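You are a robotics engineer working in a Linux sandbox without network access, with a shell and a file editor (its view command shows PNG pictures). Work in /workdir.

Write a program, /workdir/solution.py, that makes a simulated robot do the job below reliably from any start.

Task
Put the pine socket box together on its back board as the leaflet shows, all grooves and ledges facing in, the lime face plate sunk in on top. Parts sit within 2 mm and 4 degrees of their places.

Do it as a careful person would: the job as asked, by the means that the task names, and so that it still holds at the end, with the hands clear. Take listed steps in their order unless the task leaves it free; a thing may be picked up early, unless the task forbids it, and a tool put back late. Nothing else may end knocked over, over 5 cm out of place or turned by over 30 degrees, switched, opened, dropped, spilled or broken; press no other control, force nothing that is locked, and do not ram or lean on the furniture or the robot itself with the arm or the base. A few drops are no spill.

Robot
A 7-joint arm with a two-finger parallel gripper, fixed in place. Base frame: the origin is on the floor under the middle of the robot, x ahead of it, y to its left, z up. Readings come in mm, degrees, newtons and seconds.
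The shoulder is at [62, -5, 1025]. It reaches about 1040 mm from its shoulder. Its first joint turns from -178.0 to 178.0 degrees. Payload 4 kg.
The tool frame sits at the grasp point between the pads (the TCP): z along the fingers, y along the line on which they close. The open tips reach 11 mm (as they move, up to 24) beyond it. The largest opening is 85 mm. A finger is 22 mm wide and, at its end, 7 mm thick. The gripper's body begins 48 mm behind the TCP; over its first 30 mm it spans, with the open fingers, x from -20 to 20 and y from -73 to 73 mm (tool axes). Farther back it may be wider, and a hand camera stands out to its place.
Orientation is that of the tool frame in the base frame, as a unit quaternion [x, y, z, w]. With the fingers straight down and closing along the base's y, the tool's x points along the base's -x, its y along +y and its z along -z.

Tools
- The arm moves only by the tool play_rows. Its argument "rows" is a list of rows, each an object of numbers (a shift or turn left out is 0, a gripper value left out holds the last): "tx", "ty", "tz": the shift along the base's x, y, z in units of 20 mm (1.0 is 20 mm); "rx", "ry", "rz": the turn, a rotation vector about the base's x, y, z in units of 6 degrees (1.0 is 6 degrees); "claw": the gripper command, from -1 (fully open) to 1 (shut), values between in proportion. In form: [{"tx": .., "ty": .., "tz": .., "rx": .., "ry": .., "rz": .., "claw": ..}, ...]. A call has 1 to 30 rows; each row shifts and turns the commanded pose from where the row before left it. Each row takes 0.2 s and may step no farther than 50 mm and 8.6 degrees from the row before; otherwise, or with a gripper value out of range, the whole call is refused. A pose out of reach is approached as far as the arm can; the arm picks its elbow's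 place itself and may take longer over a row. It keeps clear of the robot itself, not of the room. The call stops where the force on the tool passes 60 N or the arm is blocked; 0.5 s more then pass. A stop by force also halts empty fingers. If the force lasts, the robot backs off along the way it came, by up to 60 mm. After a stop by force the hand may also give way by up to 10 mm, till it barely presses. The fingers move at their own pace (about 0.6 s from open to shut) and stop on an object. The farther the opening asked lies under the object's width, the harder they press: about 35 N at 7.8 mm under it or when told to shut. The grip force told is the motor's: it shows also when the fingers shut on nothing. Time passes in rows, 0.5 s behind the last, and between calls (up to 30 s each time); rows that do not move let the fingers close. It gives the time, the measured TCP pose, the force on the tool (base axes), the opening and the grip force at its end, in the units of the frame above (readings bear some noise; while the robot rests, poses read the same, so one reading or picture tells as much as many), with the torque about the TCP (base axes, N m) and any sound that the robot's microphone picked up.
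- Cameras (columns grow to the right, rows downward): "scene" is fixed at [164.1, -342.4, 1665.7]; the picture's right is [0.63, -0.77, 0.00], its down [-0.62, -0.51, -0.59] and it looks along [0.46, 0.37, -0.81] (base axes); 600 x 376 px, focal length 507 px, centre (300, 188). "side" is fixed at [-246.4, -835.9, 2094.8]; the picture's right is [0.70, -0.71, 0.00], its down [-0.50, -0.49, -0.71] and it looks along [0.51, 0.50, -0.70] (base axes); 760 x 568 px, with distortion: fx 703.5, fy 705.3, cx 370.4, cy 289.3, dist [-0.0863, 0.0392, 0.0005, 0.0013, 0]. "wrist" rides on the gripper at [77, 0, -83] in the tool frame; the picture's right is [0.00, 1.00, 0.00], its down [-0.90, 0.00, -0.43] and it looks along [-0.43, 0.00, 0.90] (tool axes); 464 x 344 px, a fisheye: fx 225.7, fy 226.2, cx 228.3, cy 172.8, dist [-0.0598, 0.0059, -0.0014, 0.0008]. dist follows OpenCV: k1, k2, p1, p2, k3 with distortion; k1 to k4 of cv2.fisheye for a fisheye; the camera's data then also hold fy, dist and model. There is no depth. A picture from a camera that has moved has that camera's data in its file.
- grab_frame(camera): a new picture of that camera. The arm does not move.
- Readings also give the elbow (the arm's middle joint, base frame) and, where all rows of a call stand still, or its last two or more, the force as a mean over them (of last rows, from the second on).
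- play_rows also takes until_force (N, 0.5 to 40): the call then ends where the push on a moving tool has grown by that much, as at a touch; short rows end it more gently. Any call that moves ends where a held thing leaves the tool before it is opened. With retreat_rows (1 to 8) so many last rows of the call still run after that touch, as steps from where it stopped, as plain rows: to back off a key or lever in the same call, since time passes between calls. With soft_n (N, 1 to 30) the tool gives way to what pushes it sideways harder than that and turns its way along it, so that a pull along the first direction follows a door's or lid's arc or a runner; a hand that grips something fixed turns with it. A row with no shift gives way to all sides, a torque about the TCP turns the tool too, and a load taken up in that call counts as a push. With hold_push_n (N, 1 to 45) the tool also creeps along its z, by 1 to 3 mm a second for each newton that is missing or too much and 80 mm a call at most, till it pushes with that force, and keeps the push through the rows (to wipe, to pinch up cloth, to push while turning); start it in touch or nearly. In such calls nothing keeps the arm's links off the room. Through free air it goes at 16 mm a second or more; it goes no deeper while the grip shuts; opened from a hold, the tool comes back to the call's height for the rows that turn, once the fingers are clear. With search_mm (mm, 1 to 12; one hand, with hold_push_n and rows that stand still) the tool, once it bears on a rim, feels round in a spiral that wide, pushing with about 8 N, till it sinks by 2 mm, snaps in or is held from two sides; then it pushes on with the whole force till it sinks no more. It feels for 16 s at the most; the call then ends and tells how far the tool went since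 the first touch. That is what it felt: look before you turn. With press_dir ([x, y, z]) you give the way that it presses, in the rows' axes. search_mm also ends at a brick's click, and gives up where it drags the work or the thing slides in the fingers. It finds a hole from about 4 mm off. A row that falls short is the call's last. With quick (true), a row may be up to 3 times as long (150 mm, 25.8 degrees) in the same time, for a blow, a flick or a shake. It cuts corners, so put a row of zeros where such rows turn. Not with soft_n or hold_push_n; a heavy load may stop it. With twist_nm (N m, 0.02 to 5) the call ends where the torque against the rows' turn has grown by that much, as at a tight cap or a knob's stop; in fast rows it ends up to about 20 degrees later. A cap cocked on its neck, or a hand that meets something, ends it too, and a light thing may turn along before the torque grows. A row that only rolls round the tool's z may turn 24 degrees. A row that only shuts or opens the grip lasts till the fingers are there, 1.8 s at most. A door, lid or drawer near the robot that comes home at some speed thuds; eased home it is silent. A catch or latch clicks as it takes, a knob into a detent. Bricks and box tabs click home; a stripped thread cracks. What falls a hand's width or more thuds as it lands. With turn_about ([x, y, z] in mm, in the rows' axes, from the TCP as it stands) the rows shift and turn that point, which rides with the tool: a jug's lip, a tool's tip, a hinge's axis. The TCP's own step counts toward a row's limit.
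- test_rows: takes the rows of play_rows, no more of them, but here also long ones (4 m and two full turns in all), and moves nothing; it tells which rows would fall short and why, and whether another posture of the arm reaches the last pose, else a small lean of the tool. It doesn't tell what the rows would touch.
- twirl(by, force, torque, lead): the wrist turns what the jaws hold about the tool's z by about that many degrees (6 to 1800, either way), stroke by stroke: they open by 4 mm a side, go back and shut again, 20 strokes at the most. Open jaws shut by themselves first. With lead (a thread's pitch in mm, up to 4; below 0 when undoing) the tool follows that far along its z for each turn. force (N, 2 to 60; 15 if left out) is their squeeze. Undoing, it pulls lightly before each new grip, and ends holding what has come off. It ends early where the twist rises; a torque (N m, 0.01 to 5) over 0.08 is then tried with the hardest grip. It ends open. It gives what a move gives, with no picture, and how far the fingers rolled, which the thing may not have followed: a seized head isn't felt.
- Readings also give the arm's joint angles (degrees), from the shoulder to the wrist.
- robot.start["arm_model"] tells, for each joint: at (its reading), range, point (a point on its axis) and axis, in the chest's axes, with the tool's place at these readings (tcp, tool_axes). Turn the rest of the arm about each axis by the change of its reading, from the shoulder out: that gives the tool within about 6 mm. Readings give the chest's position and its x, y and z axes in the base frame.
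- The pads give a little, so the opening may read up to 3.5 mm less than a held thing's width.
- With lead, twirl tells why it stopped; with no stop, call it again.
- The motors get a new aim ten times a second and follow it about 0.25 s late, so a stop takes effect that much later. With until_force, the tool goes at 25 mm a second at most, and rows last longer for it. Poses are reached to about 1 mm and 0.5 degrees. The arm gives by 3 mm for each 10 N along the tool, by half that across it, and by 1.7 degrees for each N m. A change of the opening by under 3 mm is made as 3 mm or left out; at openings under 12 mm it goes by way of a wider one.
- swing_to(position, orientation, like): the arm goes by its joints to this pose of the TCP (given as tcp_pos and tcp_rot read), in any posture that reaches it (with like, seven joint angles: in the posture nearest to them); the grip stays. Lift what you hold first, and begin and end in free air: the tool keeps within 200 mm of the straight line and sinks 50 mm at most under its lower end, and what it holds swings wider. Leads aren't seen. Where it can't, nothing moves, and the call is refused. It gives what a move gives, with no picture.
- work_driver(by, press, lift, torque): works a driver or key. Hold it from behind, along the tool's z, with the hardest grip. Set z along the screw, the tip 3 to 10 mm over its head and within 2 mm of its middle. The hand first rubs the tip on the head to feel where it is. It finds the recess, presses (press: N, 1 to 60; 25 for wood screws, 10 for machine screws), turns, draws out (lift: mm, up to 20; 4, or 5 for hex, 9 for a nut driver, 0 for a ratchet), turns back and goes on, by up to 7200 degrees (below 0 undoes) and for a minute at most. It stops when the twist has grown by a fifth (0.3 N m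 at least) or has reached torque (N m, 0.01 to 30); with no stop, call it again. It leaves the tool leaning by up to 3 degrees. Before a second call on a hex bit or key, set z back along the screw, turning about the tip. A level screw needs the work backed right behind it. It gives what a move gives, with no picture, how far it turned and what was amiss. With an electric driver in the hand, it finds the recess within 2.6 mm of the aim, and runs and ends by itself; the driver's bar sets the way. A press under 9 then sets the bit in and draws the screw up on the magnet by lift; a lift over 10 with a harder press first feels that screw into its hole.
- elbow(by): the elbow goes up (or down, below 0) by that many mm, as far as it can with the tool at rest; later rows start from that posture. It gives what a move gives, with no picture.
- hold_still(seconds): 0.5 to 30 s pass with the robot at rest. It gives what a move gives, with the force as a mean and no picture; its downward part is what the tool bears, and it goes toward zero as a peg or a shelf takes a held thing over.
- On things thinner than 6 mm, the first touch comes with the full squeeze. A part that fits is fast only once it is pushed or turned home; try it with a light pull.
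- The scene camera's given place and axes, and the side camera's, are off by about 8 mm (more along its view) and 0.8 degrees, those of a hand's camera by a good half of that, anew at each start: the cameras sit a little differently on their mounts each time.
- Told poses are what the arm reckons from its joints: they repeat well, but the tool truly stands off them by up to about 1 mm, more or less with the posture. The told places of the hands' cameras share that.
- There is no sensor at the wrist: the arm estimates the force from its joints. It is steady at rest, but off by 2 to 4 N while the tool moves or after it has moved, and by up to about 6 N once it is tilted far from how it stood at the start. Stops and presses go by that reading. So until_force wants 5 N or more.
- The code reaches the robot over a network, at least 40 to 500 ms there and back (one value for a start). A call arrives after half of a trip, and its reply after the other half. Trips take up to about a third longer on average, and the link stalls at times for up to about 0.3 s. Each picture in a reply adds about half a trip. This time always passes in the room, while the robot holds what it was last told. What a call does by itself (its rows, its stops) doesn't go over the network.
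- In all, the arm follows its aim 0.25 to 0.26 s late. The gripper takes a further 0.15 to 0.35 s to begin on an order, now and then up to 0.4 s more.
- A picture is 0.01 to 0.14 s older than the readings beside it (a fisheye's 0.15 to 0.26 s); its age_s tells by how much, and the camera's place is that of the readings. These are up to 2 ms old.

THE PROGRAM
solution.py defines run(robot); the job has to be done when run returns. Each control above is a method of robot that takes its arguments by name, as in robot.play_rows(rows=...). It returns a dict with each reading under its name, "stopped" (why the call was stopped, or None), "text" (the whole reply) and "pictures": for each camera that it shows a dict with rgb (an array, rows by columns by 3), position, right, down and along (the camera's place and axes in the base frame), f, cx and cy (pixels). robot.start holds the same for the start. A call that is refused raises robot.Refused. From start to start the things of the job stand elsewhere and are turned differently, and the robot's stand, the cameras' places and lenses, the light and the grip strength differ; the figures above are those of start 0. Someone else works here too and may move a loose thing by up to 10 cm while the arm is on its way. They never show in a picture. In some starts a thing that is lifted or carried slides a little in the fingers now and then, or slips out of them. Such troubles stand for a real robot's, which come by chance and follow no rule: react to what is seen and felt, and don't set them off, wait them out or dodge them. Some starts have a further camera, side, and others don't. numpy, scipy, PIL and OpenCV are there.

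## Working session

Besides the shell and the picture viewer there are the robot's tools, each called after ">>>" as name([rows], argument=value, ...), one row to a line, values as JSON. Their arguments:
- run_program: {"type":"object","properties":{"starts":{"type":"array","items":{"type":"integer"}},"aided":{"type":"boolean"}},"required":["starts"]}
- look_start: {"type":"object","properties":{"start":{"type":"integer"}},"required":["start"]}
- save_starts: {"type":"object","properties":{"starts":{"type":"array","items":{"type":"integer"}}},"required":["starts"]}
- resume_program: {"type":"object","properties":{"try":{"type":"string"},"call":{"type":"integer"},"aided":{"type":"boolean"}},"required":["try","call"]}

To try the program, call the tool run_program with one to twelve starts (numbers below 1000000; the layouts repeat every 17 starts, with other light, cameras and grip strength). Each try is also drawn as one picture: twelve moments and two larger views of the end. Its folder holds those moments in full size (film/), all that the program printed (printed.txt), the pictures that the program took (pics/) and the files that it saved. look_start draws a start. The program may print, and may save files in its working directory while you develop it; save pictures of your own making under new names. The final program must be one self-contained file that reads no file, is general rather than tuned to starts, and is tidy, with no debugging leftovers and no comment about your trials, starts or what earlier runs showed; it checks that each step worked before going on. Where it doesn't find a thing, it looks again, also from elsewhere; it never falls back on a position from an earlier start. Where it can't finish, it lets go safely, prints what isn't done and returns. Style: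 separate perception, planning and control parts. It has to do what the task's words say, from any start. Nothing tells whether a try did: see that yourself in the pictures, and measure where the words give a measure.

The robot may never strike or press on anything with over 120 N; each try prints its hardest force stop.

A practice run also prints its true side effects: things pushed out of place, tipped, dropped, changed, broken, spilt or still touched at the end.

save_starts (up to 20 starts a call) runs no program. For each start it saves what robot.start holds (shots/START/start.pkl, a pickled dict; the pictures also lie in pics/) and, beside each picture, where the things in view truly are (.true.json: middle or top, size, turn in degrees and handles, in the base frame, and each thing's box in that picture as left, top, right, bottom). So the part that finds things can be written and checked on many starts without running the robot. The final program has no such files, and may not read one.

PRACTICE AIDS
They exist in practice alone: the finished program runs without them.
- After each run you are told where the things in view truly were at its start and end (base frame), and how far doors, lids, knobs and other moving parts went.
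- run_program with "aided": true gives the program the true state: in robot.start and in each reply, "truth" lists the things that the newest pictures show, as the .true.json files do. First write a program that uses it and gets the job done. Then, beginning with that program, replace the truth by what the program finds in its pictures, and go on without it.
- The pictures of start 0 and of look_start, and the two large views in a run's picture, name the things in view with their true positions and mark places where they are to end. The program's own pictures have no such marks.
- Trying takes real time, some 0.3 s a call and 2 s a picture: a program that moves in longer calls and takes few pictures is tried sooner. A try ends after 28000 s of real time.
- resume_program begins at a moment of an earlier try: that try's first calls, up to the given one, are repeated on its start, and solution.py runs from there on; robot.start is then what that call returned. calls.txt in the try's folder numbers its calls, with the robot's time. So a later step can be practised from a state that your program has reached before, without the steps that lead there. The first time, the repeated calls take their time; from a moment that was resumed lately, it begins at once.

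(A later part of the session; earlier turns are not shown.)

```bash
cd /workdir && cat src/c_find.py src/c_hunt.py
```

```text
# ======================================================================
# Perception: finding things on the table by colour and outline
# ======================================================================

GREEN, TAN, RED, LIME, WHITE, ANY = range(6)
WORKSPACE = (150, -900), (1150, 900)


def ramp(value, zero, one):
    return np.clip((value - zero) / (one - zero), 0, 1)


def colour_classes(image):
    """How much each pixel looks like the table, pale wood, red wood, the face plate and paper.

    The table's green serves as the white balance.
    """
    logs = np.log(image + 5)
    red, blue = logs[..., 0] - logs[..., 1], logs[..., 2] - logs[..., 1]
    table = (red < -0.14) & (blue < -0.03) & (blue > -0.42) & (image[..., 1] > 30)
    level = 100.0
    if table.mean() > 0.02:
        red, blue = red - np.median(red[table]) - 0.26, blue - np.median(blue[table]) - 0.14
        level = np.median(image[..., 1][table])
    green = ramp(red, -0.07, -0.15) * ramp(blue, 0.0, -0.05) * ramp(blue, -0.55, -0.4)
    return np.dstack([
        green,
        ramp(red, -0.02, 0.08) * ramp(red, 0.42, 0.32) * ramp(blue, -0.08, -0.16),
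        ramp(red, 0.24, 0.36),
        ramp(blue, -0.4, -0.6) * ramp(red, 0.1, 0.0),
        ramp(abs(red), 0.16, 0.1) * ramp(abs(blue + 0.04), 0.16, 0.1) * ramp(image[..., 1] / level, 1.3, 1.6),
        1 - green,
    ]).astype(np.float32)


class Overview:
    """Bird's-eye maps of the colour classes, made from several views."""

    def __init__(self, views, low, high, cell=2.0, others=()):
        self.views, self.cell, self.others = views, cell, others
        self.grid = np.dstack(np.meshgrid(*(np.arange(a, b, cell) for a, b in zip(low, high))))

    def layer(self, z):
        """On a level plane: the mean classes, the most green that any view shows, and the number of views."""
        points = np.dstack([self.grid, np.full(self.grid.shape[:2], z)])
        coarse = points[1::3, 1::3]
        total, green, count = 0.0, 0.0, 0
        for view in self.views:
            pixels = view.pixels(points)
            free = view.unblocked(coarse.reshape(-1, 3), self.others).reshape(coarse.shape[:2])
            free = cv2.resize(free.astype(np.uint8), points.shape[1::-1], interpolation=cv2.INTER_NEAREST)
            seen = view.inside(pixels) & (free > 0)
            classes = sample(view.classes, pixels) * seen[..., None]
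            total, green, count = total + classes, np.maximum(green, classes[..., GREEN]), count + seen
        return total / np.maximum(count, 1)[..., None], green, count

    def matches(self, heights, colour, inside, around, yaws):
        """Yields (score, pose), best first, where a stencil has the colour inside it and bare table around it.

        inside and around are masks at 1 mm a pixel, about their middle. The thing fills all the given heights.
        """
        classes, greens, counts = zip(*(self.layer(z) for z in heights))
        seen = (np.min(counts, 0) > 0).astype(np.float32)
        filled = np.prod([0.7 * c[..., colour] + 0.3 * c[..., ANY] for c in classes], 0) ** (2 / len(heights))
        bare = 0.2 + 0.8 * np.max(greens, 0)
        side = 2 * int(norm(inside.shape) / self.cell / 2) + 1
        best, best_yaw = np.zeros(bare.shape), np.zeros(bare.shape)
        for yaw in yaws:
            turn = cv2.getRotationMatrix2D(tuple((np.array(inside.shape[::-1]) - 1) / 2), -yaw, 1 / self.cell)
            turn[:, 2] += (side - np.array(inside.shape[::-1])) / 2
            score = 1.0
            for layer, mask in ((filled, inside), (bare, around)):
                kernel = cv2.warpAffine(cv2.blur(mask.astype(np.float32), (2, 2)), turn, (side, side))
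                total, share = (cv2.filter2D(values.astype(np.float32), -1, kernel / kernel.sum(),
                                             borderType=cv2.BORDER_CONSTANT) for values in (layer * seen, seen))
                score = score * total / np.maximum(0.9 * share + 0.1, 0.6)
            best_yaw[score > best] = yaw
            best = np.maximum(best, score)
        while best.max() > 0.15:
            cell = np.unravel_index(best.argmax(), best.shape)
            T = pose(*self.grid[cell], heights[0], best_yaw[cell])
            yield best[cell], T
            local = (self.grid - self.grid[cell]) @ T[:2, :2]
            best[np.all(abs(local) < np.array(inside.shape[::-1]) / 2, 2)] = 0


def stencil(boxes, margin):
    """Masks of the boxes' footprint and of a band that runs round it at the margin."""
    half = np.ceil(np.abs(boxes).max(0)[[1, 3]] + margin + 6)
    x, y = np.meshgrid(*(np.arange(-h, h + 1) for h in half))
    inside = np.any([(x >= b[0]) & (x <= b[1]) & (y >= b[2]) & (y <= b[3]) for b in boxes], 0)
    distance = ndimage.distance_transform_edt(~inside)
    return inside, (distance > margin) & (distance <= margin + 5)


def table_height(views):
    """The height at which the views agree best on where the green top is."""
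    overview = Overview(views, *WORKSPACE, 8.0)

    def agreement(z):
        classes, _, seen = overview.layer(z)
        green = classes[..., GREEN] * (seen > 1)
        return np.square(green).sum() / (green.sum() + 1)

    rough = max(np.arange(600.0, 881.0, 20.0), key=agreement)
    return max(rough + np.arange(-15.0, 16.0, 5.0), key=agreement)


def find_table(views, z):
    """The green top as (shape, pose), or None; its x runs away from the robot."""
    overview = Overview(views, *WORKSPACE, 4.0)
    green = ndimage.binary_opening(overview.layer(z)[0][..., GREEN] > 0.3, iterations=3)
    labels, count = ndimage.label(ndimage.binary_dilation(green, iterations=9))
    if not count:
        return None
    cells = overview.grid[green & (labels == 1 + np.bincount(labels.ravel())[1:].argmax())]
    middle, _, yaw = cv2.minAreaRect(cells.astype(np.float32))
    T = pose(*middle, z, (yaw + 45) % 90 - 45)
    x, y = abs((cells - middle) @ T[:2, :2]).max(0)
    return Shape("table", [[-x, x, -y, y, -60, 0]], None, None), T


def find_board(overview, z):
    """The pose of the board in its jig, on a table of about that height, or None."""
    for score, T in itertools.islice(overview.matches([z], ANY, *stencil(JIG.boxes, 3), range(0, 180, 2)), 1):
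        T = search_pose(BOARD, shifted(T, z=5), overview.views, (8, 8, 14, 0, 0, 2))
        if score > 0.6:
            return fit_pose(BOARD, T, overview.views, (5, 5, 8, 0.05, 0.05, 3)).pose
    return None


def find_leaflet(overview, z):
    """The poses of the leaflet's face and of its back, from the foot of the white face; none if there is none."""
    x, y = np.meshgrid(np.arange(-230, 231), np.arange(-20, 21))
    paper = (abs(x) < 208) & (y > 2) & (y < 14)
    table = (abs(x) < 225) & (y < -4) & (y > -14) | (abs(x) > 216) & (abs(y) < 10)
    for score, foot in itertools.islice(overview.matches([z], WHITE, paper, table, range(0, 360, 2)), 1):
        if score > 0.5:
            half = pose(z=LEAFLET.high[2])
            face = fit_pose(LEAFLET, foot @ pose(roll=-LEAFLET_LEAN) @ half, overview.views,
                            (5, 3, 0.3, 0.02, 0.02, 0.02), span=(8, 0, 0, 0, 0, 0)).pose
            return [face, face @ half @ pose(roll=2 * LEAFLET_LEAN) @ inv(half)]
    return []


def clearest(views, shape, T, others, count):
    """The views that show most of a thing, and from nearest."""
    points = apply(T, shape.filling)

    def worth(view):
        share = (view.inside(view.pixels(points)) & view.unblocked(points, others)).mean()
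        return share / norm(view.camera[:3, 3] - T[:3, 3])

    return sorted(views, key=worth, reverse=True)[:count]


def likeness(kind, fit, views, others):
    """From 0 to 1: how well the outline and the colour in the views bear out a thing of this kind."""
    points, shares = apply(fit.pose, kind.shape.filling), []
    for view in views:
        pixels = view.pixels(points)
        seen = view.inside(pixels) & view.unblocked(points, others)
        shares.append(sample(view.classes, pixels[None])[0, seen, kind.colour])
    shares = np.concatenate(shares)
    if len(shares) < 0.25 * len(points) or fit.count < 12:
        return 0.0
    return fit.support * min(1.0, shares.mean() / 0.7)


def fit_lying(kind, T, views, others, span=5.0):
    """Fit a thing near T. If it lies level, it can only shift sideways and turn about the vertical."""
    turn = np.degrees(span / max(kind.shape.high))
    if face_of(T) is None:
        return fit_pose(kind.shape, T, views, (3, 3, 3, 3, 3, 3), others, span=(span, span, span, 0, 0, 0))
    upward = np.round(abs(T[2, :3]))
    fit = fit_pose(kind.shape, T, views, np.r_[np.where(upward, 0.3, 4), np.where(upward, 5, 0.02)], others,
                   np.r_[span * (1 - upward), turn * upward])
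    return Fit(at_height(fit.pose, T[2, 3]), fit.support, fit.count)


def best_fit(kind, T, views, others, turns=(), span=5.0):
    """(likeness, pose) of a thing near T, which may also be shifted along its length or turned by one of turns."""
    def trial(start, reach):
        fit = fit_lying(kind, start, views, others, reach)
        return likeness(kind, fit, views, others), fit.pose

    best = trial(T, span)
    shifts = [pose(x) for x in (-24, -12, 12, 24)] if kind.shape is SIDE and abs(T[2, 0]) < 0.7 else []
    for moves, reach, lead in ((turns, 2.0, 0.0), (shifts, 6.5, 0.02), (turns if shifts else (), 2.0, 0.0)):
        rival = max((trial(best[1] @ move, reach) for move in moves), key=lambda match: match[0], default=best)
        best = rival if rival[0] > best[0] + lead else best
    return best


def find_things(kind, rest, views, region, others, count, turns=()):
    """(likeness, pose) of things of a kind, best first, apart from each other and from the other things.

    rest is the pose in which such a thing would lie over the origin.
    """
    boxes = turned(kind.shape.boxes, rest)
    top, bottom = boxes[:, 5].max(), boxes[:, 4].min()
    overview = Overview(views, *region, others=others)
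    yaws = np.arange(0, 180, np.clip(200 / boxes[:, :4].max(), 2, 10))
    proposals = overview.matches([top - 1, (top + 3 * bottom) / 4], kind.colour, *stencil(boxes, 2.5), yaws)
    found = []
    for _, T in itertools.islice(proposals, count + 2):
        T = at_height(T, 0) @ rest
        found.append(best_fit(kind, T, clearest(views, kind.shape, T, others, 4), others, turns, 7.0))
    taken, kept = [(shape.hull, T) for shape, T in others if shape not in (PLATE_REST, JIG)], []
    for score, T in sorted(found, key=lambda match: -match[0]):
        if Solids([(kind.shape.hull, T)]).gap_to(Solids(taken)) > -3:
            taken.append((kind.shape.hull, T))
            kept.append((score, T))
    return kept


# ======================================================================
# Perception: finding a thing that has fallen, however it lies
# ======================================================================

def edge_layers(image, faint, clear):
    """How clearly each pixel lies on an edge, in one layer for each of eight directions."""
    slope = (cv2.Sobel(image, -1, 1, 0) + 1j * cv2.Sobel(image, -1, 0, 1)) / 8
    doubled = np.square(slope).sum(2, keepdims=True)
    aligned = (-doubled * np.exp(-0.25j * np.pi * np.arange(8))).real / (abs(doubled) + 1e-6)
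    return ramp(aligned, 0.3, 0.85) * ramp(np.sqrt(abs(doubled)), faint, clear)


class Novelty:
    """The edges in a view that border on one colour and that the known things don't account for.

    Its maps have half the picture's resolution.
    """

    def __init__(self, view, colour, others):
        self.view, self.eye = view, view.camera[:3, 3]
        rows, columns = np.array(view.image.shape[:2]) // 2
        pixels = 2 * np.indices((columns, rows)).T.reshape(-1, 2) + 0.5
        rays, depths = view.rays(pixels), []
        for boxes, T in [(shape.boxes, T) for shape, T in others] + [(finger_shadow(view.gap), view.tool)]:
            enter, leave = crossings(boxes, apply(inv(T), self.eye)[None], rays @ T[:3, :3])
            depths.append(np.where((enter > 0) & (leave > enter), enter, 900).min(1))
        self.depth = (np.min(depths, 0) * view.inside(pixels)).reshape(rows, columns)
        busy = np.array([shape is LEAFLET for shape, _ in others] + [True])[np.argmin(depths, 0)]
        plain = ndimage.binary_erosion(~busy.reshape(rows, columns) & (self.depth % 900 > 0), iterations=2)

        known = edge_layers(np.dstack(np.gradient(self.depth)), 0.1, 0.3)
        for shape, T in others:
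            probes = EdgeProbes(view, shape, T, others, 0) if shape.name != "table" else None
            if probes is not None:
                column, row = (probes.pixels / 2 + 0.25).astype(int).T
                marks = np.zeros(known.shape, bool)
                marks[row, column, self.layer(probes.normals[:, ::-1] * [1, -1])] = True
                known = np.maximum(known, ndimage.maximum_filter(marks, 3, mode="wrap"))
        self.open = (1 - known) * plain[..., None]
        self.colour = cv2.resize(view.classes[..., colour], (columns, rows), interpolation=cv2.INTER_AREA)
        edges = edge_layers(cv2.GaussianBlur(view.image, (0, 0), 0.7), 6, 22)[:2 * rows, :2 * columns]
        self.edges = (edges.reshape(rows, 2, columns, 2, -1).mean((1, 3)) * self.open
                      * ndimage.maximum_filter(self.colour, 5)[..., None]).astype(np.float32)

    @staticmethod
    def layer(run):
        return np.rint(np.arctan2(run[..., 1], run[..., 0]) * 8 / np.pi).astype(int) % 8

    def spread(self, radius):
        """The edge maps, with each edge reaching about that many cells to its sides."""
        wide = ndimage.maximum_filter(self.edges, (2 * radius + 1, 2 * radius + 1, 1))
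        return ndimage.gaussian_filter(wide, (0.6 * radius, 0.6 * radius, 0))

    def cells(self, points):
        """Row and column of some points, and whether nothing known hides them."""
        cell = np.clip(self.view.pixels(points) / 2 + 0.25, 0, np.array(self.depth.shape[::-1]) - 1).astype(int)
        row, column = cell[..., 1], cell[..., 0]
        return row, column, norm(points - self.eye, axis=-1) < self.depth[row, column] + 3

    def tally(self, shape, poses, edges):
        """For each pose, sums over the hull's silhouette and over the inside: borne out, in sight, and in all."""
        def placed(points):
            return np.einsum("nij,...j->n...i", poses[:, :3, :3], points) + poses[:, :3, 3].reshape(
                -1, *[1] * (points.ndim - 1), 3)

        ribs, faces = shape.ribs
        eye = np.einsum("nji,nj->ni", poses[:, :3, :3], self.eye - poses[:, :3, 3])
        facing = np.hstack([eye < shape.low, eye > shape.high])
        points = placed(ribs)
        run = np.diff(self.view.pixels(points[:, :, ::3]), axis=2)
        weight = (facing[:, faces[:, 0]] ^ facing[:, faces[:, 1]])[..., None] * norm(run, axis=3) ** 0.7 * np.ones(4)
        row, column, free = self.cells(points)
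        shown, telling = (layers[row, column, self.layer(run)] * free for layers in (edges, self.open))
        rim = [(weight * value).sum((1, 2)) for value in (shown, np.maximum(shown, telling), 1)]
        row, column, free = self.cells(placed(shape.filling[np.linspace(0, len(shape.filling) - 1, 14).astype(int)]))
        return np.array([rim, [(self.colour[row, column] * free).sum(1), free.sum(1), np.full(len(poses), 14)]])


class Hunt:
    """A random search, from coarse to fine, for the pose of a thing among the novel edges of some views."""

    def __init__(self, kind, views, others):
        self.shape, self.random = kind.shape, np.random.default_rng(0)
        self.novelties = [Novelty(view, kind.colour, others) for view in views]

    def scores(self, poses, radius):
        maps, found = [novelty.spread(radius) for novelty in self.novelties], []
        for batch in np.array_split(poses, len(poses) // 2000 + 1):
            sums = sum(novelty.tally(self.shape, batch, edges) for novelty, edges in zip(self.novelties, maps))
            rim, inside = sums[:, 0] / (0.7 * sums[:, 1] + 0.3 * sums[:, 2])
            found.append((rim + 0.05) * inside)
        return np.concatenate(found)

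    def scatter(self, point, radius, count):
        """Random poses over the table round a point, mostly where all views have novel edges; half of them level."""
        places = point + self.random.uniform([-radius, -radius, 1], [radius, radius, 80], (300000, 3))
        interest, witnesses = 0.0, 0.0
        for novelty in self.novelties:
            row, column, free = novelty.cells(places)
            near = ndimage.maximum_filter(novelty.edges.max(2), int(np.median(self.shape.size) * 0.7) + 1)
            interest, witnesses = interest + np.log(near[row, column] + 0.02) * free, witnesses + free
        chance = np.exp(4 * (interest - 0.5) / (witnesses + 0.5)) * (witnesses > 0) + 1e-12
        tilts = self.random.normal(size=(count, 3)) * [22, 22, 0] * self.random.choice([0, 0, 0.3, 1], (count, 1))
        turns = (Rotation.from_rotvec(self.random.uniform(0, 180, (count, 1)) * UP, degrees=True)
                 * Rotation.from_rotvec(tilts, degrees=True))
        poses = np.array(FACES[:3])[self.random.integers(3, size=count)]
        poses[:, :3, :3] = turns.as_matrix() @ poses[:, :3, :3]
        poses[:, :3, 3] = self.random.choice(places, count, p=chance / chance.sum())
        return poses[poses[:, 2, 3] - abs(poses[:, 2, :3]) @ self.shape.high > point[2] - 8]

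    def climb(self, poses, radius, keep):
        """The best of some poses, each improved by a few rounds of random steps."""
        poses = poses[np.argsort(-self.scores(poses, radius))[:keep]]
        levers = np.sqrt(self.shape.high @ self.shape.high - self.shape.high ** 2)
        for _ in range(4):
            moves = self.random.normal(size=(len(poses), 12, 6)) * (0.8 * radius + 0.8)
            moves *= self.random.choice([0, 0.5, 1.5], moves.shape)
            moves[:, 0] = 0
            steps = np.tile(np.eye(4), (moves.size // 6, 1, 1))
            steps[:, :3, :3] = Rotation.from_rotvec(moves.reshape(-1, 6)[:, 3:] / levers).as_matrix()
            steps[:, :3, 3] = moves.reshape(-1, 6)[:, :3]
            trials = poses[:, None] @ steps.reshape(-1, 12, 4, 4)
            scores = self.scores(trials.reshape(-1, 4, 4), radius).reshape(-1, 12)
            poses = trials[np.arange(len(poses)), scores.argmax(1)]
        return poses[np.argsort(-scores.max(1))]

    def proposals(self, point, radius, count):
        """Some different poses round a point on the table that the views suggest, best first."""
        poses, kept = self.scatter(point, radius, 30000), []
        for blur, keep in ((4, 200), (2, 80), (1, 40), (0, 30)):
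            poses = self.climb(poses, blur, keep)
        for T in poses:
            if all(abs(apply(nearest_alike(T, other) - other, self.shape.corners)).max() > 8 for other in kept):
                kept.append(T)
        return kept[:count]


def at_rest(shape, T, supports):
    """A fitted pose put right by what it can stand on; None if it hangs in the air or is sunk in something."""
    if isinstance(shape, Peg):
        axis = T[:3, 2] * np.copysign(1, T[2, 2])
        T = pose(*T[:3, 3], np.degrees(np.arctan2(axis[1], axis[0])), np.degrees(np.arccos(min(axis[2], 1))))
    if abs(apply(levelled(T) - T, shape.corners)).max() < 1.8:
        level = levelled(T)
        bottom = apply(level, shape.corners)[:, 2].min()
        tops = supports.tops[Solids([(shape.hull, level)]).gaps_to(supports) < 2.5]
        T = next((shape.resting(level, top) for top in sorted(tops, key=lambda top: abs(top - bottom))
                  if abs(top - bottom) < 2.5), T)
    return T if abs(Solids([(shape.boxes, T)]).gap_to(supports)) < 3.5 else None


def find_fallen(kind, views, others, point, radius, sockets):
    """(merit, pose) of the best match for a thing anywhere round a point on the table.

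    sockets are the poses in which it could have sunk into other things.
    """
    hunt, supports = Hunt(kind, views, others), Solids([(shape.boxes, T) for shape, T in others])
    matches = []
    for T in hunt.proposals(point, radius, 5):
        fits = [fit_pose(kind.shape, T @ turn, views, (3, 3, 3, 6, 6, 6), others, span=(3, 3, 3, 0, 0, 0))
                for turn in (HALF_TURNS if kind.handed else HALF_TURNS[:1])]
        fit = max(fits, key=lambda option: option.support)
        matches.append((fit, at_rest(kind.shape, fit.pose, supports), 0.0))
    for T in sockets:
        fit = fit_pose(kind.shape, shifted(T, z=kind.entry / 2), views, (1, 1, 2, 3, 3, 1), others,
                       span=(0, 0, kind.entry / 2 + 1, 0, 0, 0))
        matches.append((fit, fit.pose, 0.05))
    return max((((likeness(kind, fit, views, others) + lead) * min(1, hunt.scores(T[None], 1)[0] / 0.3), T)
                for fit, T, lead in matches if T is not None), key=lambda match: match[0], default=(0.0, None))
```

```bash
cd /workdir && cat src/d_plan.py
```

```text
# ======================================================================
# Planning: the kit, the scene, and where the hand can go
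# ======================================================================

LET_GO = 10.0  # how far the fingers open to let go of a part


@dataclass
class Grip:
    tool: np.ndarray   # the tool's pose in the part's frame
    width: float       # what the fingers close on
    cost: float
    opening: float = 0.0
    low: bool = False  # whether the fingertips must reach right down to what the part lies on

    def __post_init__(self):
        self.opening = self.opening or self.width + (18 if self.width < 10 else 24 if self.width < 20 else 14)


@dataclass(eq=False)
class Kind:
    """One sort of part, and how it is held and mounted."""
    shape: Shape
    colour: int
    faces: list                                # the ways up in which it can lie on the table
    same: list                                 # the turns that leave it the same
    seats: list = field(default_factory=list)  # its places, in the board's frame
    entry: float = 0.0                         # how far over its seat it first meets the box
    grips: list = field(default_factory=list)

    @property
    def name(self):
        return self.shape.name

    @property
    def handed(self):
        """Whether it has a face that must look into the box."""
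        return len(self.same) == 1


def top_grips(shape, width, depth, yaws, offsets, x=0.0, cost=0.0, **more):
    """Grips from above that reach that deep, shifted along the tool's x and pitched about the pads."""
    pads = shape.high[2] - depth / 2
    return [Grip(tool_down(x, 0, pads, yaw) @ pose(offset, pitch=pitch) @ pose(z=depth / 2 - tip_reach(width)),
                 width, cost + 0.5 * rank + abs(pitch) / 10, **more)
            for yaw in yaws for rank, offset in enumerate(offsets) for pitch in (0, 8, -8, 16, -16, 25, -25)]


def side_grip(width, closing, approach, tip, cost, **more):
    """The grip that closes along one direction and comes along another, with the fingertips at tip."""
    T = np.eye(4)
    T[:3, :3] = np.column_stack([np.cross(closing, approach), closing, approach])
    T[:3, 3] = tip - tip_reach(width) * approach
    return Grip(T, width, cost, **more)


def turning_grips(shape):
    """Grips from all round and all along, with which a part that lies wrongly can be taken and stood up."""
    found = []
    for axis, sign, angle in itertools.product(range(3), (1, -1), np.arange(0, 360, 22.5)):
        closing = sign * np.eye(3)[axis]
        approach = np.roll(apply(pose(roll=angle), (0, 1, 0)), axis).round(6)
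        depth = np.minimum(shape.high - 10, 0) if angle % 90 else np.minimum(shape.high - 2, 20 - shape.high)
        for share in (0, 0.4, -0.4, 0.75, -0.75) if abs(approach[0]) < 0.5 and axis else (0,):
            tip = np.sign(approach) * depth + [share * shape.high[0], 0, 0]
            grip = side_grip(shape.size[axis], closing, approach, tip, 5 + angle % 45 / 20 + 3 * abs(share))
            body = Solids([(hand_boxes(0)[:4], grip.tool)])
            if grip.width < 65 and body.gap_to(Solids([(shape.hull, pose())])) > 4:
                found.append(grip)
    return found


def dowel_grips():
    """From above; in a corner of the pads, to turn it upright; and, to get it out of a tight spot, across the tips."""
    down, across, along = np.eye(3)
    grips = [side_grip(6, sign * across, unit(down - along), np.array([-5.2, 0, 3]), 5, low=True) for sign in (1, -1)]
    for opening, cost in ((24, 0), (13, 2)):
        grips += top_grips(DOWEL, 6, 15, [0], [0], cost=cost, opening=opening)
        grips += [side_grip(6, across, down, np.array([2.6, 0, z]), 3 + cost + abs(z) / 8, opening=opening, low=True)
                  for z in (0, 12, -12)]
    return grips + [side_grip(30, along, down, np.array([2.6, y, 0]), 6, opening=38, low=True) for y in (0, 9, -9)]


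BLOCKS = Kind(BLOCK, TAN, FACES[:1], HALF_TURNS[:2])
DOWELS = Kind(DOWEL, TAN, FACES[2:3], [T @ pose(yaw=yaw) for T in HALF_TURNS[::2] for yaw in range(0, 360, 30)],
              [pose(x, y, 6) for x, y in HOLES], 9, dowel_grips())
SIDES = Kind(SIDE, RED, FACES, [pose()], [pose(0, -33, 20, 180), pose(0, 33, 20)], 21,
             top_grips(SIDE, 14, 20, [0, 180], [15, 30, -10, -30]) + turning_grips(SIDE))
ENDS = Kind(END, TAN, FACES, [pose()], [pose(-92, 0, 20, 90), pose(92, 0, 20, -90)], 40,
            top_grips(END, 12, 20, [0, 180], [0, 8, -8]) + turning_grips(END))
PLATES = Kind(PLATE, LIME, FACES[:1], HALF_TURNS, [pose(z=39)], 3,
              top_grips(PLATE, 22, 7, [90, 270], [0], 30)
              + top_grips(PLATE, 22, 3.6, [90, 270], [0], 30, cost=3, low=True))
STEPS = DOWELS, SIDES, ENDS, PLATES
BLOCK_HOLES = [pose(x, 0, 13) for x in (-60, -20, 20, 60)]


def corner_first(shape):
    """Poses, from its seat, that work a plate into its recess.

    One corner dips in and is pushed against both walls; then the far end and the far edge are laid down.
    """
    corner = pose(*shape.high[:2], shape.low[2])
    return [corner @ pose(x, y, z, 0, pitch, roll) @ inv(corner) for x, y, z, pitch, roll in (
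        (-2.2, -2.2, 6.0, 2, -6), (-2.2, -2.2, 1.3, 2, -6), (1.4, 1.6, 1.3, 2, -6), (1.4, 1.6, 1.3, 0, -6),
        (0.0, 1.6, 1.3, 0, -4), (0.0, 1.6, 1.1, 0, 0), (0.0, 0.0, 1.1, 0, 0))]


@dataclass(eq=False)
class Thing:
    kind: Kind
    local: np.ndarray        # its pose on its carrier, or in the base frame if it has none
    carrier: object = None   # the board, the dowel block or the arm
    seat: int = None         # which of its kind's seats it sits in
    lost: bool = False       # whether it has to be looked for
    inspected: bool = False  # whether it is known which way it faces
    misses: int = 0          # how often the fingers have missed it
    presses: int = 0         # how often it has been pressed home

    @property
    def pose(self):
        return self.local if self.carrier is None else self.carrier.pose @ self.local

    def put(self, local, carrier=None, seat=None):
        self.local, self.carrier, self.seat = local, carrier, seat


class Scene:
    """What is known of the table and of the things on it."""

    def __init__(self):
        self.table = None
        self.leaflet = []
        self.board = None
        self.plate_rest = None
        self.things = []

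    @property
    def level(self):
        return self.table[1][2, 3]

    @property
    def region(self):
        corners = apply(self.table[1], self.table[0].corners)[:, :2]
        return corners.min(0) - 30, corners.max(0) + 30

    def enter(self, thing):
        """Add a thing that was found at the start, with what goes with it."""
        self.things.append(thing)
        if thing.kind is BLOCKS:
            self.things += [Thing(DOWELS, hole, thing) for hole in BLOCK_HOLES]
        if thing.kind is PLATES:
            self.plate_rest = PLATE_REST.resting(thing.pose, self.level)

    def resting(self, kind, face):
        """The pose over the origin in which a thing lies that way up on the table, or the plate on its rest."""
        return kind.shape.resting(face, self.level + (PLATE_REST.size[2] if kind is PLATES else 0))

    def loose(self, kind):
        return [t for t in self.things if t.kind is kind and t.seat is None]

    def mounted(self):
        return [t for t in self.things if t.seat is not None]

    def empty_seats(self, kind):
        return sorted(set(range(len(kind.seats))) - {t.seat for t in self.things if t.kind is kind})

    def lost(self):
        return [t for t in self.things if t.lost]

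    def neighbours(self, kind, point):
        """The loose parts on edge that a thing of this kind may have knocked over when it fell at a point."""
        return [t for t in self.things if kind is not DOWELS and t.kind.handed and t.seat is None and not t.lost
                and norm(t.pose[:2, 3] - point) < kind.shape.high[0] + t.kind.shape.high[0] + 20]

    def propped(self, thing):
        """Whether a loose thing rests on other things than the table."""
        return face_of(thing.pose) is None or apply(thing.pose, thing.kind.shape.corners)[:, 2].min() > self.level + 2

    def sockets(self, thing):
        """The empty places that a loose thing of this kind could have dropped into."""
        places = [self.board.pose @ thing.kind.seats[seat] for seat in self.empty_seats(thing.kind)]
        if thing.kind is DOWELS:
            places += [t.pose @ hole for t in self.loose(BLOCKS) for hole in BLOCK_HOLES
                       if not any(other.local is hole for other in self.things)]
        return places

    def seat_entered(self, thing):
        """The empty seat that a loose thing has entered, or None."""
        kind = thing.kind
        for seat, same in itertools.product(self.empty_seats(kind), kind.same):
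            off = untwist(inv(self.board.pose @ kind.seats[seat]) @ thing.pose @ same)
            if norm(off[:2]) < 2.5 and off[2] < max(kind.entry - 3, 1.5) and norm(off[3:5 + (kind is not DOWELS)]) < 8:
                return seat
        return None

    def box(self, but=()):
        """The board with what is mounted on it, as one shape."""
        return Group("box", [(BOARD, np.eye(4))] + [(t.kind.shape, t.local) for t in self.mounted() if t not in but])

    def bodies(self, but=()):
        """(shape, pose) of all that stands on the table, less the things given and what they carry."""
        found = [(LEAFLET, T) for T in self.leaflet]
        found += [(t.kind.shape, t.pose) for t in self.things if not (t.lost or t in but or t.carrier in but)]
        if self.board not in but:
            found += [(BOARD, self.board.pose), (JIG, self.board.pose)]
        if self.plate_rest is not None:
            found.append((PLATE_REST, self.plate_rest))
        return found

    def solids(self, but=(), more=()):
        """The things on the table as plain boxes, with some more (boxes, pose)."""
        return Solids([(shape.boxes if shape in (PLATE_REST, JIG) else shape.hull, T) for shape, T in self.bodies(but)]
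                      + list(more))

    def obstacles(self, but=()):
        """All that the hand must keep off, with the wall behind the table and the room beyond its ends."""
        table, T = self.table
        x, y = table.high[:2]
        room = np.array([[x, x + 200, -y - 400, y + 400, -60, 900], [-x, x, y + 35, y + 400, -60, 280],
                         [-x, x, -y - 400, -y - 35, -60, 280]])
        return self.solids(but, [(table.boxes, T), (room, T)])


@dataclass
class Transfer:
    """How to take a thing to a goal."""
    cost: float
    thing: Thing
    grip: Grip
    pick: np.ndarray   # the tool's pose when the fingers close
    same: np.ndarray   # the turn of the thing's frame, one that leaves it the same, in which the grip is meant
    goal: np.ndarray   # the pose of that frame at the end
    final: bool        # False if the goal is only a spot on the table, for a new grip

    def before(self, distance):
        """The tool's pose that far before the pick, on a way that runs down along the faces to be gripped."""
        closing = (self.thing.pose @ self.same @ self.grip.tool)[:3, 1]
        return shifted(self.pick, *(distance * unit(UP - closing * closing[2])))


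class Planner:
    """Finds tool poses and ways between them that are in reach and clear of the scene."""

    HOVER = 65.0
    MARGIN = 18.0

    def __init__(self, start, scene):
        self.scene = scene
        model = start["arm_model"]
        joints = np.array(model["point"])
        self.base = joints[0, :2] + start["chest position"][:2]
        self.shoulder = np.r_[self.base, joints[1, 2] + start["chest position"][2]]
        self.upper_arm, self.forearm = norm(joints[3] - joints[1]), norm(joints[5] - joints[3])
        self.hand_length = norm(joints[5] - model["tcp"])

    # ---- the arm's reach

    def wrist(self, T):
        return T[:3, 3] - self.hand_length * T[:3, 2] - self.shoulder

    def slack(self, T):
        """How much farther the arm could stretch at this pose."""
        return self.upper_arm + self.forearm - 9 - norm(self.wrist(T))

    def elbow(self, T):
        """Where the elbow is, from the shoulder, when it stands as high as it can."""
        wrist = self.wrist(T)
        along = min((self.upper_arm ** 2 - self.forearm ** 2 + wrist @ wrist) / (2 * norm(wrist)), self.upper_arm)
        out = unit(wrist)
        return along * out + np.sqrt(self.upper_arm ** 2 - along ** 2) * unit(UP - out * out[2])

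    def posture(self, T):
        """With the elbow up: the lean of the upper arm, the bend of the wrist and the turn of the last joint."""
        wrist, elbow = self.wrist(T), self.elbow(T)
        x, y, z = unit(wrist - elbow) @ T[:3, :3]
        return np.degrees([np.arctan2(elbow[:2] @ unit(wrist[:2]), elbow[2]), np.arccos(z), np.arctan2(y, x)])

    def strain(self, T):
        """A cost for nearing the arm's limits; infinite beyond them."""
        slack = self.slack(T)
        lean, bend, turn = self.posture(T)
        if not 0 < slack < 440 or lean < 12 or not 22 < bend < 110 or abs(turn) > 165:
            return np.inf
        return np.maximum([25 - slack, abs(turn) - 140, 20 - lean, 40 - bend], 0) @ [0.1, 0.05, 0.125, 0.15]

    def heading(self, T):
        """The tool's yaw, counted so that it runs on evenly over the range of the last joint."""
        near = np.degrees(np.arctan2(*self.wrist(T)[1::-1])) + 180 + self.posture(T)[2]
        return near + wrap(yaw_of(T) - near)

    def toward_base(self, T, distance):
        return shifted(T, *(distance * unit(self.base - T[:2, 3])))

    def pulled_in(self, T):
        for distance in range(0, 400, 10):
            if self.slack(self.toward_base(T, distance)) > 0:
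                return self.toward_base(T, distance)
        return T

    # ---- ways through free air

    def path(self, start, goal, step):
        """Poses along a straight line; the hand turns the way that keeps the last joint in its range."""
        yaw0, yaw1 = self.heading(start), self.heading(goal)
        lean0, lean1 = (untwist(pose(yaw=-yaw) @ T @ pose(pitch=180)) * [0, 0, 0, 1, 1, 1]
                        for yaw, T in ((yaw0, start), (yaw1, goal)))
        shift = goal[:3, 3] - start[:3, 3]
        count = int(np.ceil(max(norm(shift) / step, (abs(yaw1 - yaw0) + norm(lean1 - lean0)) / 8, 1)))
        return [pose(*(start[:3, 3] + t * shift), yaw0 + t * (yaw1 - yaw0))
                @ twist(lean0 + t * (lean1 - lean0)) @ pose(pitch=180) for t in np.arange(1, count + 1) / count]

    @staticmethod
    def clearance(poses, gap, obstacles, held=None):
        """The least gap between the obstacles and the hand, with what it holds, over some tool poses."""
        hand = hand_boxes(gap)
        return min(Solids([(hand, T)] + ([(held.kind.shape.hull, T @ held.local)] if held else [])).gap_to(obstacles)
                   for T in poses)

    def route(self, start, goal, gap, held=None):
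        """Poses that lead up, across and down to the goal, or None.

        Longer ways keep high enough for any part that may have been moved unseen.
        """
        obstacles = self.scene.obstacles(but=[held] if held else [])
        (table, top), distance = self.scene.table, norm((goal - start)[:2, 3])
        unseen = Solids([(table.boxes, shifted(top, z=30 if distance > 40 else -20))])
        floor = min(self.clearance([start, goal], gap, obstacles, held), 1) - 1
        if not held and distance < 8 and norm(untwist(inv(start) @ goal)[3:]) < 8:
            return self.path(start, goal, 20)
        step = 18 if held else 30
        best, least = None, np.inf
        for rise, pull in sorted(itertools.product((0, 25, 60, 120, 220), (0, 90, 200)), key=sum):
            if rise + pull >= least:
                break
            up, over = (self.pulled_in(at_height(T, max(start[2, 3], goal[2, 3]) + rise)) for T in (start, goal))
            stops = [up, self.toward_base(up, pull), self.toward_base(over, pull), over]
            across = [T for a, b in zip(stops, stops[1:]) if not np.allclose(a, b) for T in self.path(a, b, step)]
            path = self.path(start, up, 20) + across + self.path(over, goal, 20)
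            room = min(self.clearance(across + [up], gap, solids, held) for solids in (obstacles, unseen))
            cost = (rise + pull + 20 * max(0, self.MARGIN - room) + 300 * max(0, 8 - room)
                    + 150 * sum(np.isinf(self.strain(T)) for T in path))
            if cost < least and self.clearance(path, gap, obstacles, held) > floor:
                best, least = path, cost
        return best

    def viewpoint(self, points, offset, yaw, gap):
        """A free tool pose near that yaw, with the camera looking at the points from about that offset; or None."""
        options, middle = [], points.mean(0)
        outward = np.r_[unit(middle[:2] - self.base), 0]
        for turn, pitch in itertools.product(range(-180, 180, 30), (0, -20, 20, 40)):
            R = tool_down(0, 0, 0, yaw + turn) @ pose(pitch=pitch)
            for lift, pull in itertools.product((0, -40, 40, 100), (0, -50, 50, 120, 220)):
                eye = middle + offset + lift * UP - pull * outward
                x, y, z = ((points - eye) @ R[:3, :3]).T
                aside = np.degrees([np.arctan2(-x, z), np.arctan2(y, np.hypot(x, z))]).T - [10, 0]
                options.append((np.square(aside / [16, 35]).sum(1).max() + abs(turn) / 90 + abs(pitch) / 40
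                                + (abs(lift) + abs(pull)) / 40, shifted(R, *(eye - apply(R, HAND_CAMERA)))))
        obstacles = self.scene.obstacles()
        for cost, T in sorted(((cost + self.strain(T), T) for cost, T in options), key=lambda option: option[0]):
            if np.isfinite(cost) and self.clearance([T], gap, obstacles) > self.MARGIN:
                return T
        return None

    # ---- grips

    def station_cost(self, T, gap, rise, obstacles):
        """The cost of working at a tool pose and of coming down to it from that high."""
        if T[2, 2] > -0.6:
            return np.inf
        poses = [T, shifted(T, z=rise / 2), shifted(T, z=rise)]
        strain = max(map(self.strain, poses[::2]))
        room = self.clearance(poses, gap, obstacles) if np.isfinite(strain) else -np.inf
        if room < -0.8:
            return np.inf
        if room < 9 and self.scene.leaflet:
            strain += max(0, 9 - self.clearance(poses, gap, Solids([(LEAFLET.hull, at) for at in self.scene.leaflet])))
        return strain + max(0, 6 - room) / 2 + 2 * max(0, 1 - room)

    def placing(self, kind, grip, goal, obstacles):
        """(cost, pose) of the best way round to mount a part at the goal with this grip."""
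        options = []
        for same in kind.same:
            T = goal @ same @ grip.tool
            off_centre = norm((apply(T, HAND_CAMERA) - self.scene.board.pose[:3, 3])[:2])
            options.append((self.station_cost(T, grip.width + LET_GO, kind.entry + 30, obstacles) + off_centre / 100,
                            goal @ same))
        return min(options, key=lambda option: option[0])

    def picking(self, thing, grip, tool, obstacles):
        """(cost, tool pose, turn of the thing's frame) of the best way to take a thing with this grip.

        Where it can't be taken squarely, the hand leans and the closing pads right it.
        """
        pads = pose(z=tip_reach(0) - 10)
        for leans in ((0,), (10, -10), (18, -18)) if thing.kind.handed and grip.width < 20 else ((0,),):
            options = []
            for same, lean in itertools.product(thing.kind.same, leans):
                T = thing.pose @ same @ grip.tool @ pads @ pose(roll=lean) @ inv(pads)
                cost = self.station_cost(T, grip.opening, self.HOVER, obstacles) + 0.6 * abs(lean)
                change = norm(untwist(inv(tool) @ T)[3:]) if np.isfinite(cost) else 0
                options.append((cost + change / 400 + 0.3 * (change > 4), T, same))
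            best = min(options, key=lambda option: option[0])
            if np.isfinite(best[0]):
                break
        return best

    def transfer(self, thing, goal, tool):
        """The cheapest transfer of a thing straight to its seat, the tool being where it is; or None."""
        obstacles = self.scene.obstacles(but=[thing])
        best = None
        for grip in sorted(thing.kind.grips, key=lambda option: option.cost):
            if best and grip.cost >= best.cost:
                break
            place_cost, placed = self.placing(thing.kind, grip, goal, obstacles)
            if np.isfinite(place_cost):
                pick_cost, pick, same = self.picking(thing, grip, tool, obstacles)
                if grip.cost + pick_cost + place_cost < (best.cost if best else np.inf):
                    best = Transfer(grip.cost + pick_cost + place_cost, thing, grip, pick, same, placed, True)
        return best

    def bare_spot(self, held, goal, gap):
        """A pose for the held dowel on the board's face, as far from its hole toward the middle as the hand can go."""
        obstacles, inward = self.scene.obstacles(but=[held]), (self.scene.board.pose - goal)[:2, 3]
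        spots = [shifted(goal, *(share * inward), held.kind.entry) for share in (1, 0.75, 0.5, 0.25)]
        costs = [self.station_cost(T @ inv(held.local), gap, 25, obstacles) + rank for rank, T in enumerate(spots)]
        return spots[np.argmin(costs) if np.isfinite(min(costs)) else -1]

    def pressing(self, thing):
        """The tool's pose with the shut fingertips on top of a thing, or None."""
        shape, obstacles = thing.kind.shape, self.scene.obstacles(but=[thing])
        top = apply(thing.pose, face_of(thing.pose, 90)[2, :3] * shape.high + [30 * (shape is PLATE), 0, 0])
        options = [shifted(tool_down(*top, yaw) @ pose(pitch=pitch) @ pose(z=-tip_reach(0)), z=abs(pitch) / 5)
                   for pitch in (0, 15, -15, 30, -30) for yaw in range(0, 360, 30)]
        costs = [self.station_cost(T, 0, 40, obstacles) + tilt_of(T) / 3 for T in options]
        return options[np.argmin(costs)] if np.isfinite(min(costs)) else None

    def dragging(self, thing):
        """(tool pose, shift) with which the fingertips can slide a thing into freer space; or None."""
        shape, touch = thing.kind.shape, self.pressing(thing)
        if touch is None or thing.carrier is not None:
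            return None
        others, (table, top) = self.scene.solids(but=[thing]), self.scene.table
        obstacles, spot, options = self.scene.obstacles(but=[thing]), next(self.free_spots(thing)), []
        for bearing, distance in itertools.product(range(0, 360, 20), (25, 50, 90)):
            shifts = np.outer(np.linspace(0, 1, distance // 8), apply(pose(yaw=bearing), (distance, 0, 0)))
            gaps = [Solids([(shape.hull, shifted(thing.pose, *shift))]).gap_to(others) for shift in shifts]
            end = thing.pose[:3, 3] + shifts[-1]
            if (min(gaps) > min(gaps[0], 3) - 0.5 and np.all(abs(apply(inv(top), end))[:2] < table.high[:2] - 50)
                    and all(np.isfinite(self.station_cost(shifted(touch, *s), 0, 40, obstacles)) for s in shifts)):
                options.append((min(gaps[-1], 30) - norm(end - spot) / 3, shifts[-1]))
        return (touch, max(options, key=lambda option: option[0])[1]) if options else None

    def free_spots(self, thing):
        """Points on the bare table, well in reach, with the most room all round; the best first."""
        table, T = self.scene.table
        obstacles = self.scene.solids(but=[thing])
        edge = thing.kind.shape.high.max() / 2 + 35
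        spots = apply(T, [(x, y, 0) for x, y in itertools.product(
            *(np.arange(edge - half, half - edge, 20) for half in table.high[:2]))])
        column = np.array([[-1.0, 1, -1, 1, 0, 200]])
        worth = np.array([min(Solids([(column, pose(*p))]).gap_to(obstacles), 110) - norm(p - thing.pose[:3, 3]) / 10
                          - abs(norm(p[:2] - self.base) - 500) / 5 for p in spots])
        while np.isfinite(worth.max()):
            spot = spots[worth.argmax()]
            yield spot
            worth[norm(spots - spot, axis=1) < 70] = -np.inf

    def lying_poses(self, thing, spot):
        """The poses in which a thing could be put down at a spot."""
        shape, (table, T) = thing.kind.shape, self.scene.table
        others = self.scene.solids(but=[thing])
        poses = [pose(*spot, yaw) @ shape.resting(face, 0) for face in thing.kind.faces for yaw in range(0, 360, 45)]
        return [at for at in poses if Solids([(shape.hull, at)]).gap_to(others) > 12
                and np.all(abs(apply(inv(T) @ at, shape.corners))[:, :2] < table.high[:2] - 10)]

    def parking(self, thing):
        """A free pose on the table for the held thing, the same way up as it is held; or None."""
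        obstacles = self.scene.obstacles(but=[thing])
        level = thing.kind.shape.resting(levelled(shifted(thing.pose, *-thing.pose[:3, 3])), 0)
        for spot, yaw in itertools.product(itertools.islice(self.free_spots(thing), 5), (0, 45, -45, 90, -90, 180)):
            T = pose(*spot, yaw) @ level
            if (np.isfinite(self.station_cost(T @ inv(thing.local), 45, self.HOVER, obstacles))
                    and Solids([(thing.kind.shape.hull, shifted(T, z=5))]).gap_to(obstacles) > 4):
                return T
        return None

    def regrip(self, thing, goal, tool, spots):
        """The first of the cheapest chain of transfers that reaches the seat by way of some free spots; or None."""
        kind, obstacles = thing.kind, self.scene.obstacles(but=[thing])
        poses = [T for spot in itertools.islice(self.free_spots(thing), spots) for T in self.lying_poses(thing, spot)]
        poses = [T @ same for T in poses for same in kind.same if abs((T @ same)[2, 1]) < 0.1 or kind.handed]
        if not poses:
            return None
        costs = np.array([[self.station_cost(T @ grip.tool, grip.opening, self.HOVER, obstacles)
                           for grip in kind.grips] for T in poses])
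        gripping = np.array([grip.cost for grip in kind.grips])
        seating = np.array([self.placing(kind, grip, goal, obstacles)[0] for grip in kind.grips])
        held = seating
        for _ in range(4):
            onward = (costs + gripping + held).min(1).reshape(-1, 1 if kind.handed else 4)
            via = costs + np.repeat(onward.min(1), onward.shape[1])[:, None] + 3
            held = np.minimum(seating, via.min(0))
        best = None
        for grip, column in zip(kind.grips, via.T):
            if grip.cost + column.min() < (best.cost if best else np.inf):
                pick_cost, pick, same = self.picking(thing, grip, tool, obstacles)
                if grip.cost + pick_cost + column.min() < (best.cost if best else np.inf):
                    best = Transfer(grip.cost + pick_cost + column.min(), thing, grip, pick, same,
                                    poses[column.argmin()], False)
        return best

    def toward(self, thing, goal, tool):
        """The transfer to make next: to the seat, or to a spot on the table if that makes the rest easier."""
        plans = [self.transfer(thing, goal, tool)]
        if not plans[0] or plans[0].cost > 8:
            plans.append(self.regrip(thing, goal, tool, 3) or self.regrip(thing, goal, tool, 8))
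        return min(filter(None, plans), key=lambda plan: plan.cost, default=None)

    def next_mount(self, kind, tool):
        """(thing, seat) to do next, such that the other things of the kind also suit the seats that are left."""
        things, seats = self.scene.loose(kind), self.scene.empty_seats(kind)
        if not kind.handed:
            return min(things, key=lambda thing: thing.carrier is not None), seats[0]
        things = [thing for thing in things if self.scene.propped(thing)] or things
        plans = [[self.transfer(t, self.scene.board.pose @ kind.seats[s], tool) for s in seats] for t in things]
        costs = np.array([[plan.cost if plan else 100 for plan in row] for row in plans])
        row, column = min(zip(*linear_sum_assignment(costs)), key=lambda pair: costs[pair])
        return things[row], seats[column]
```

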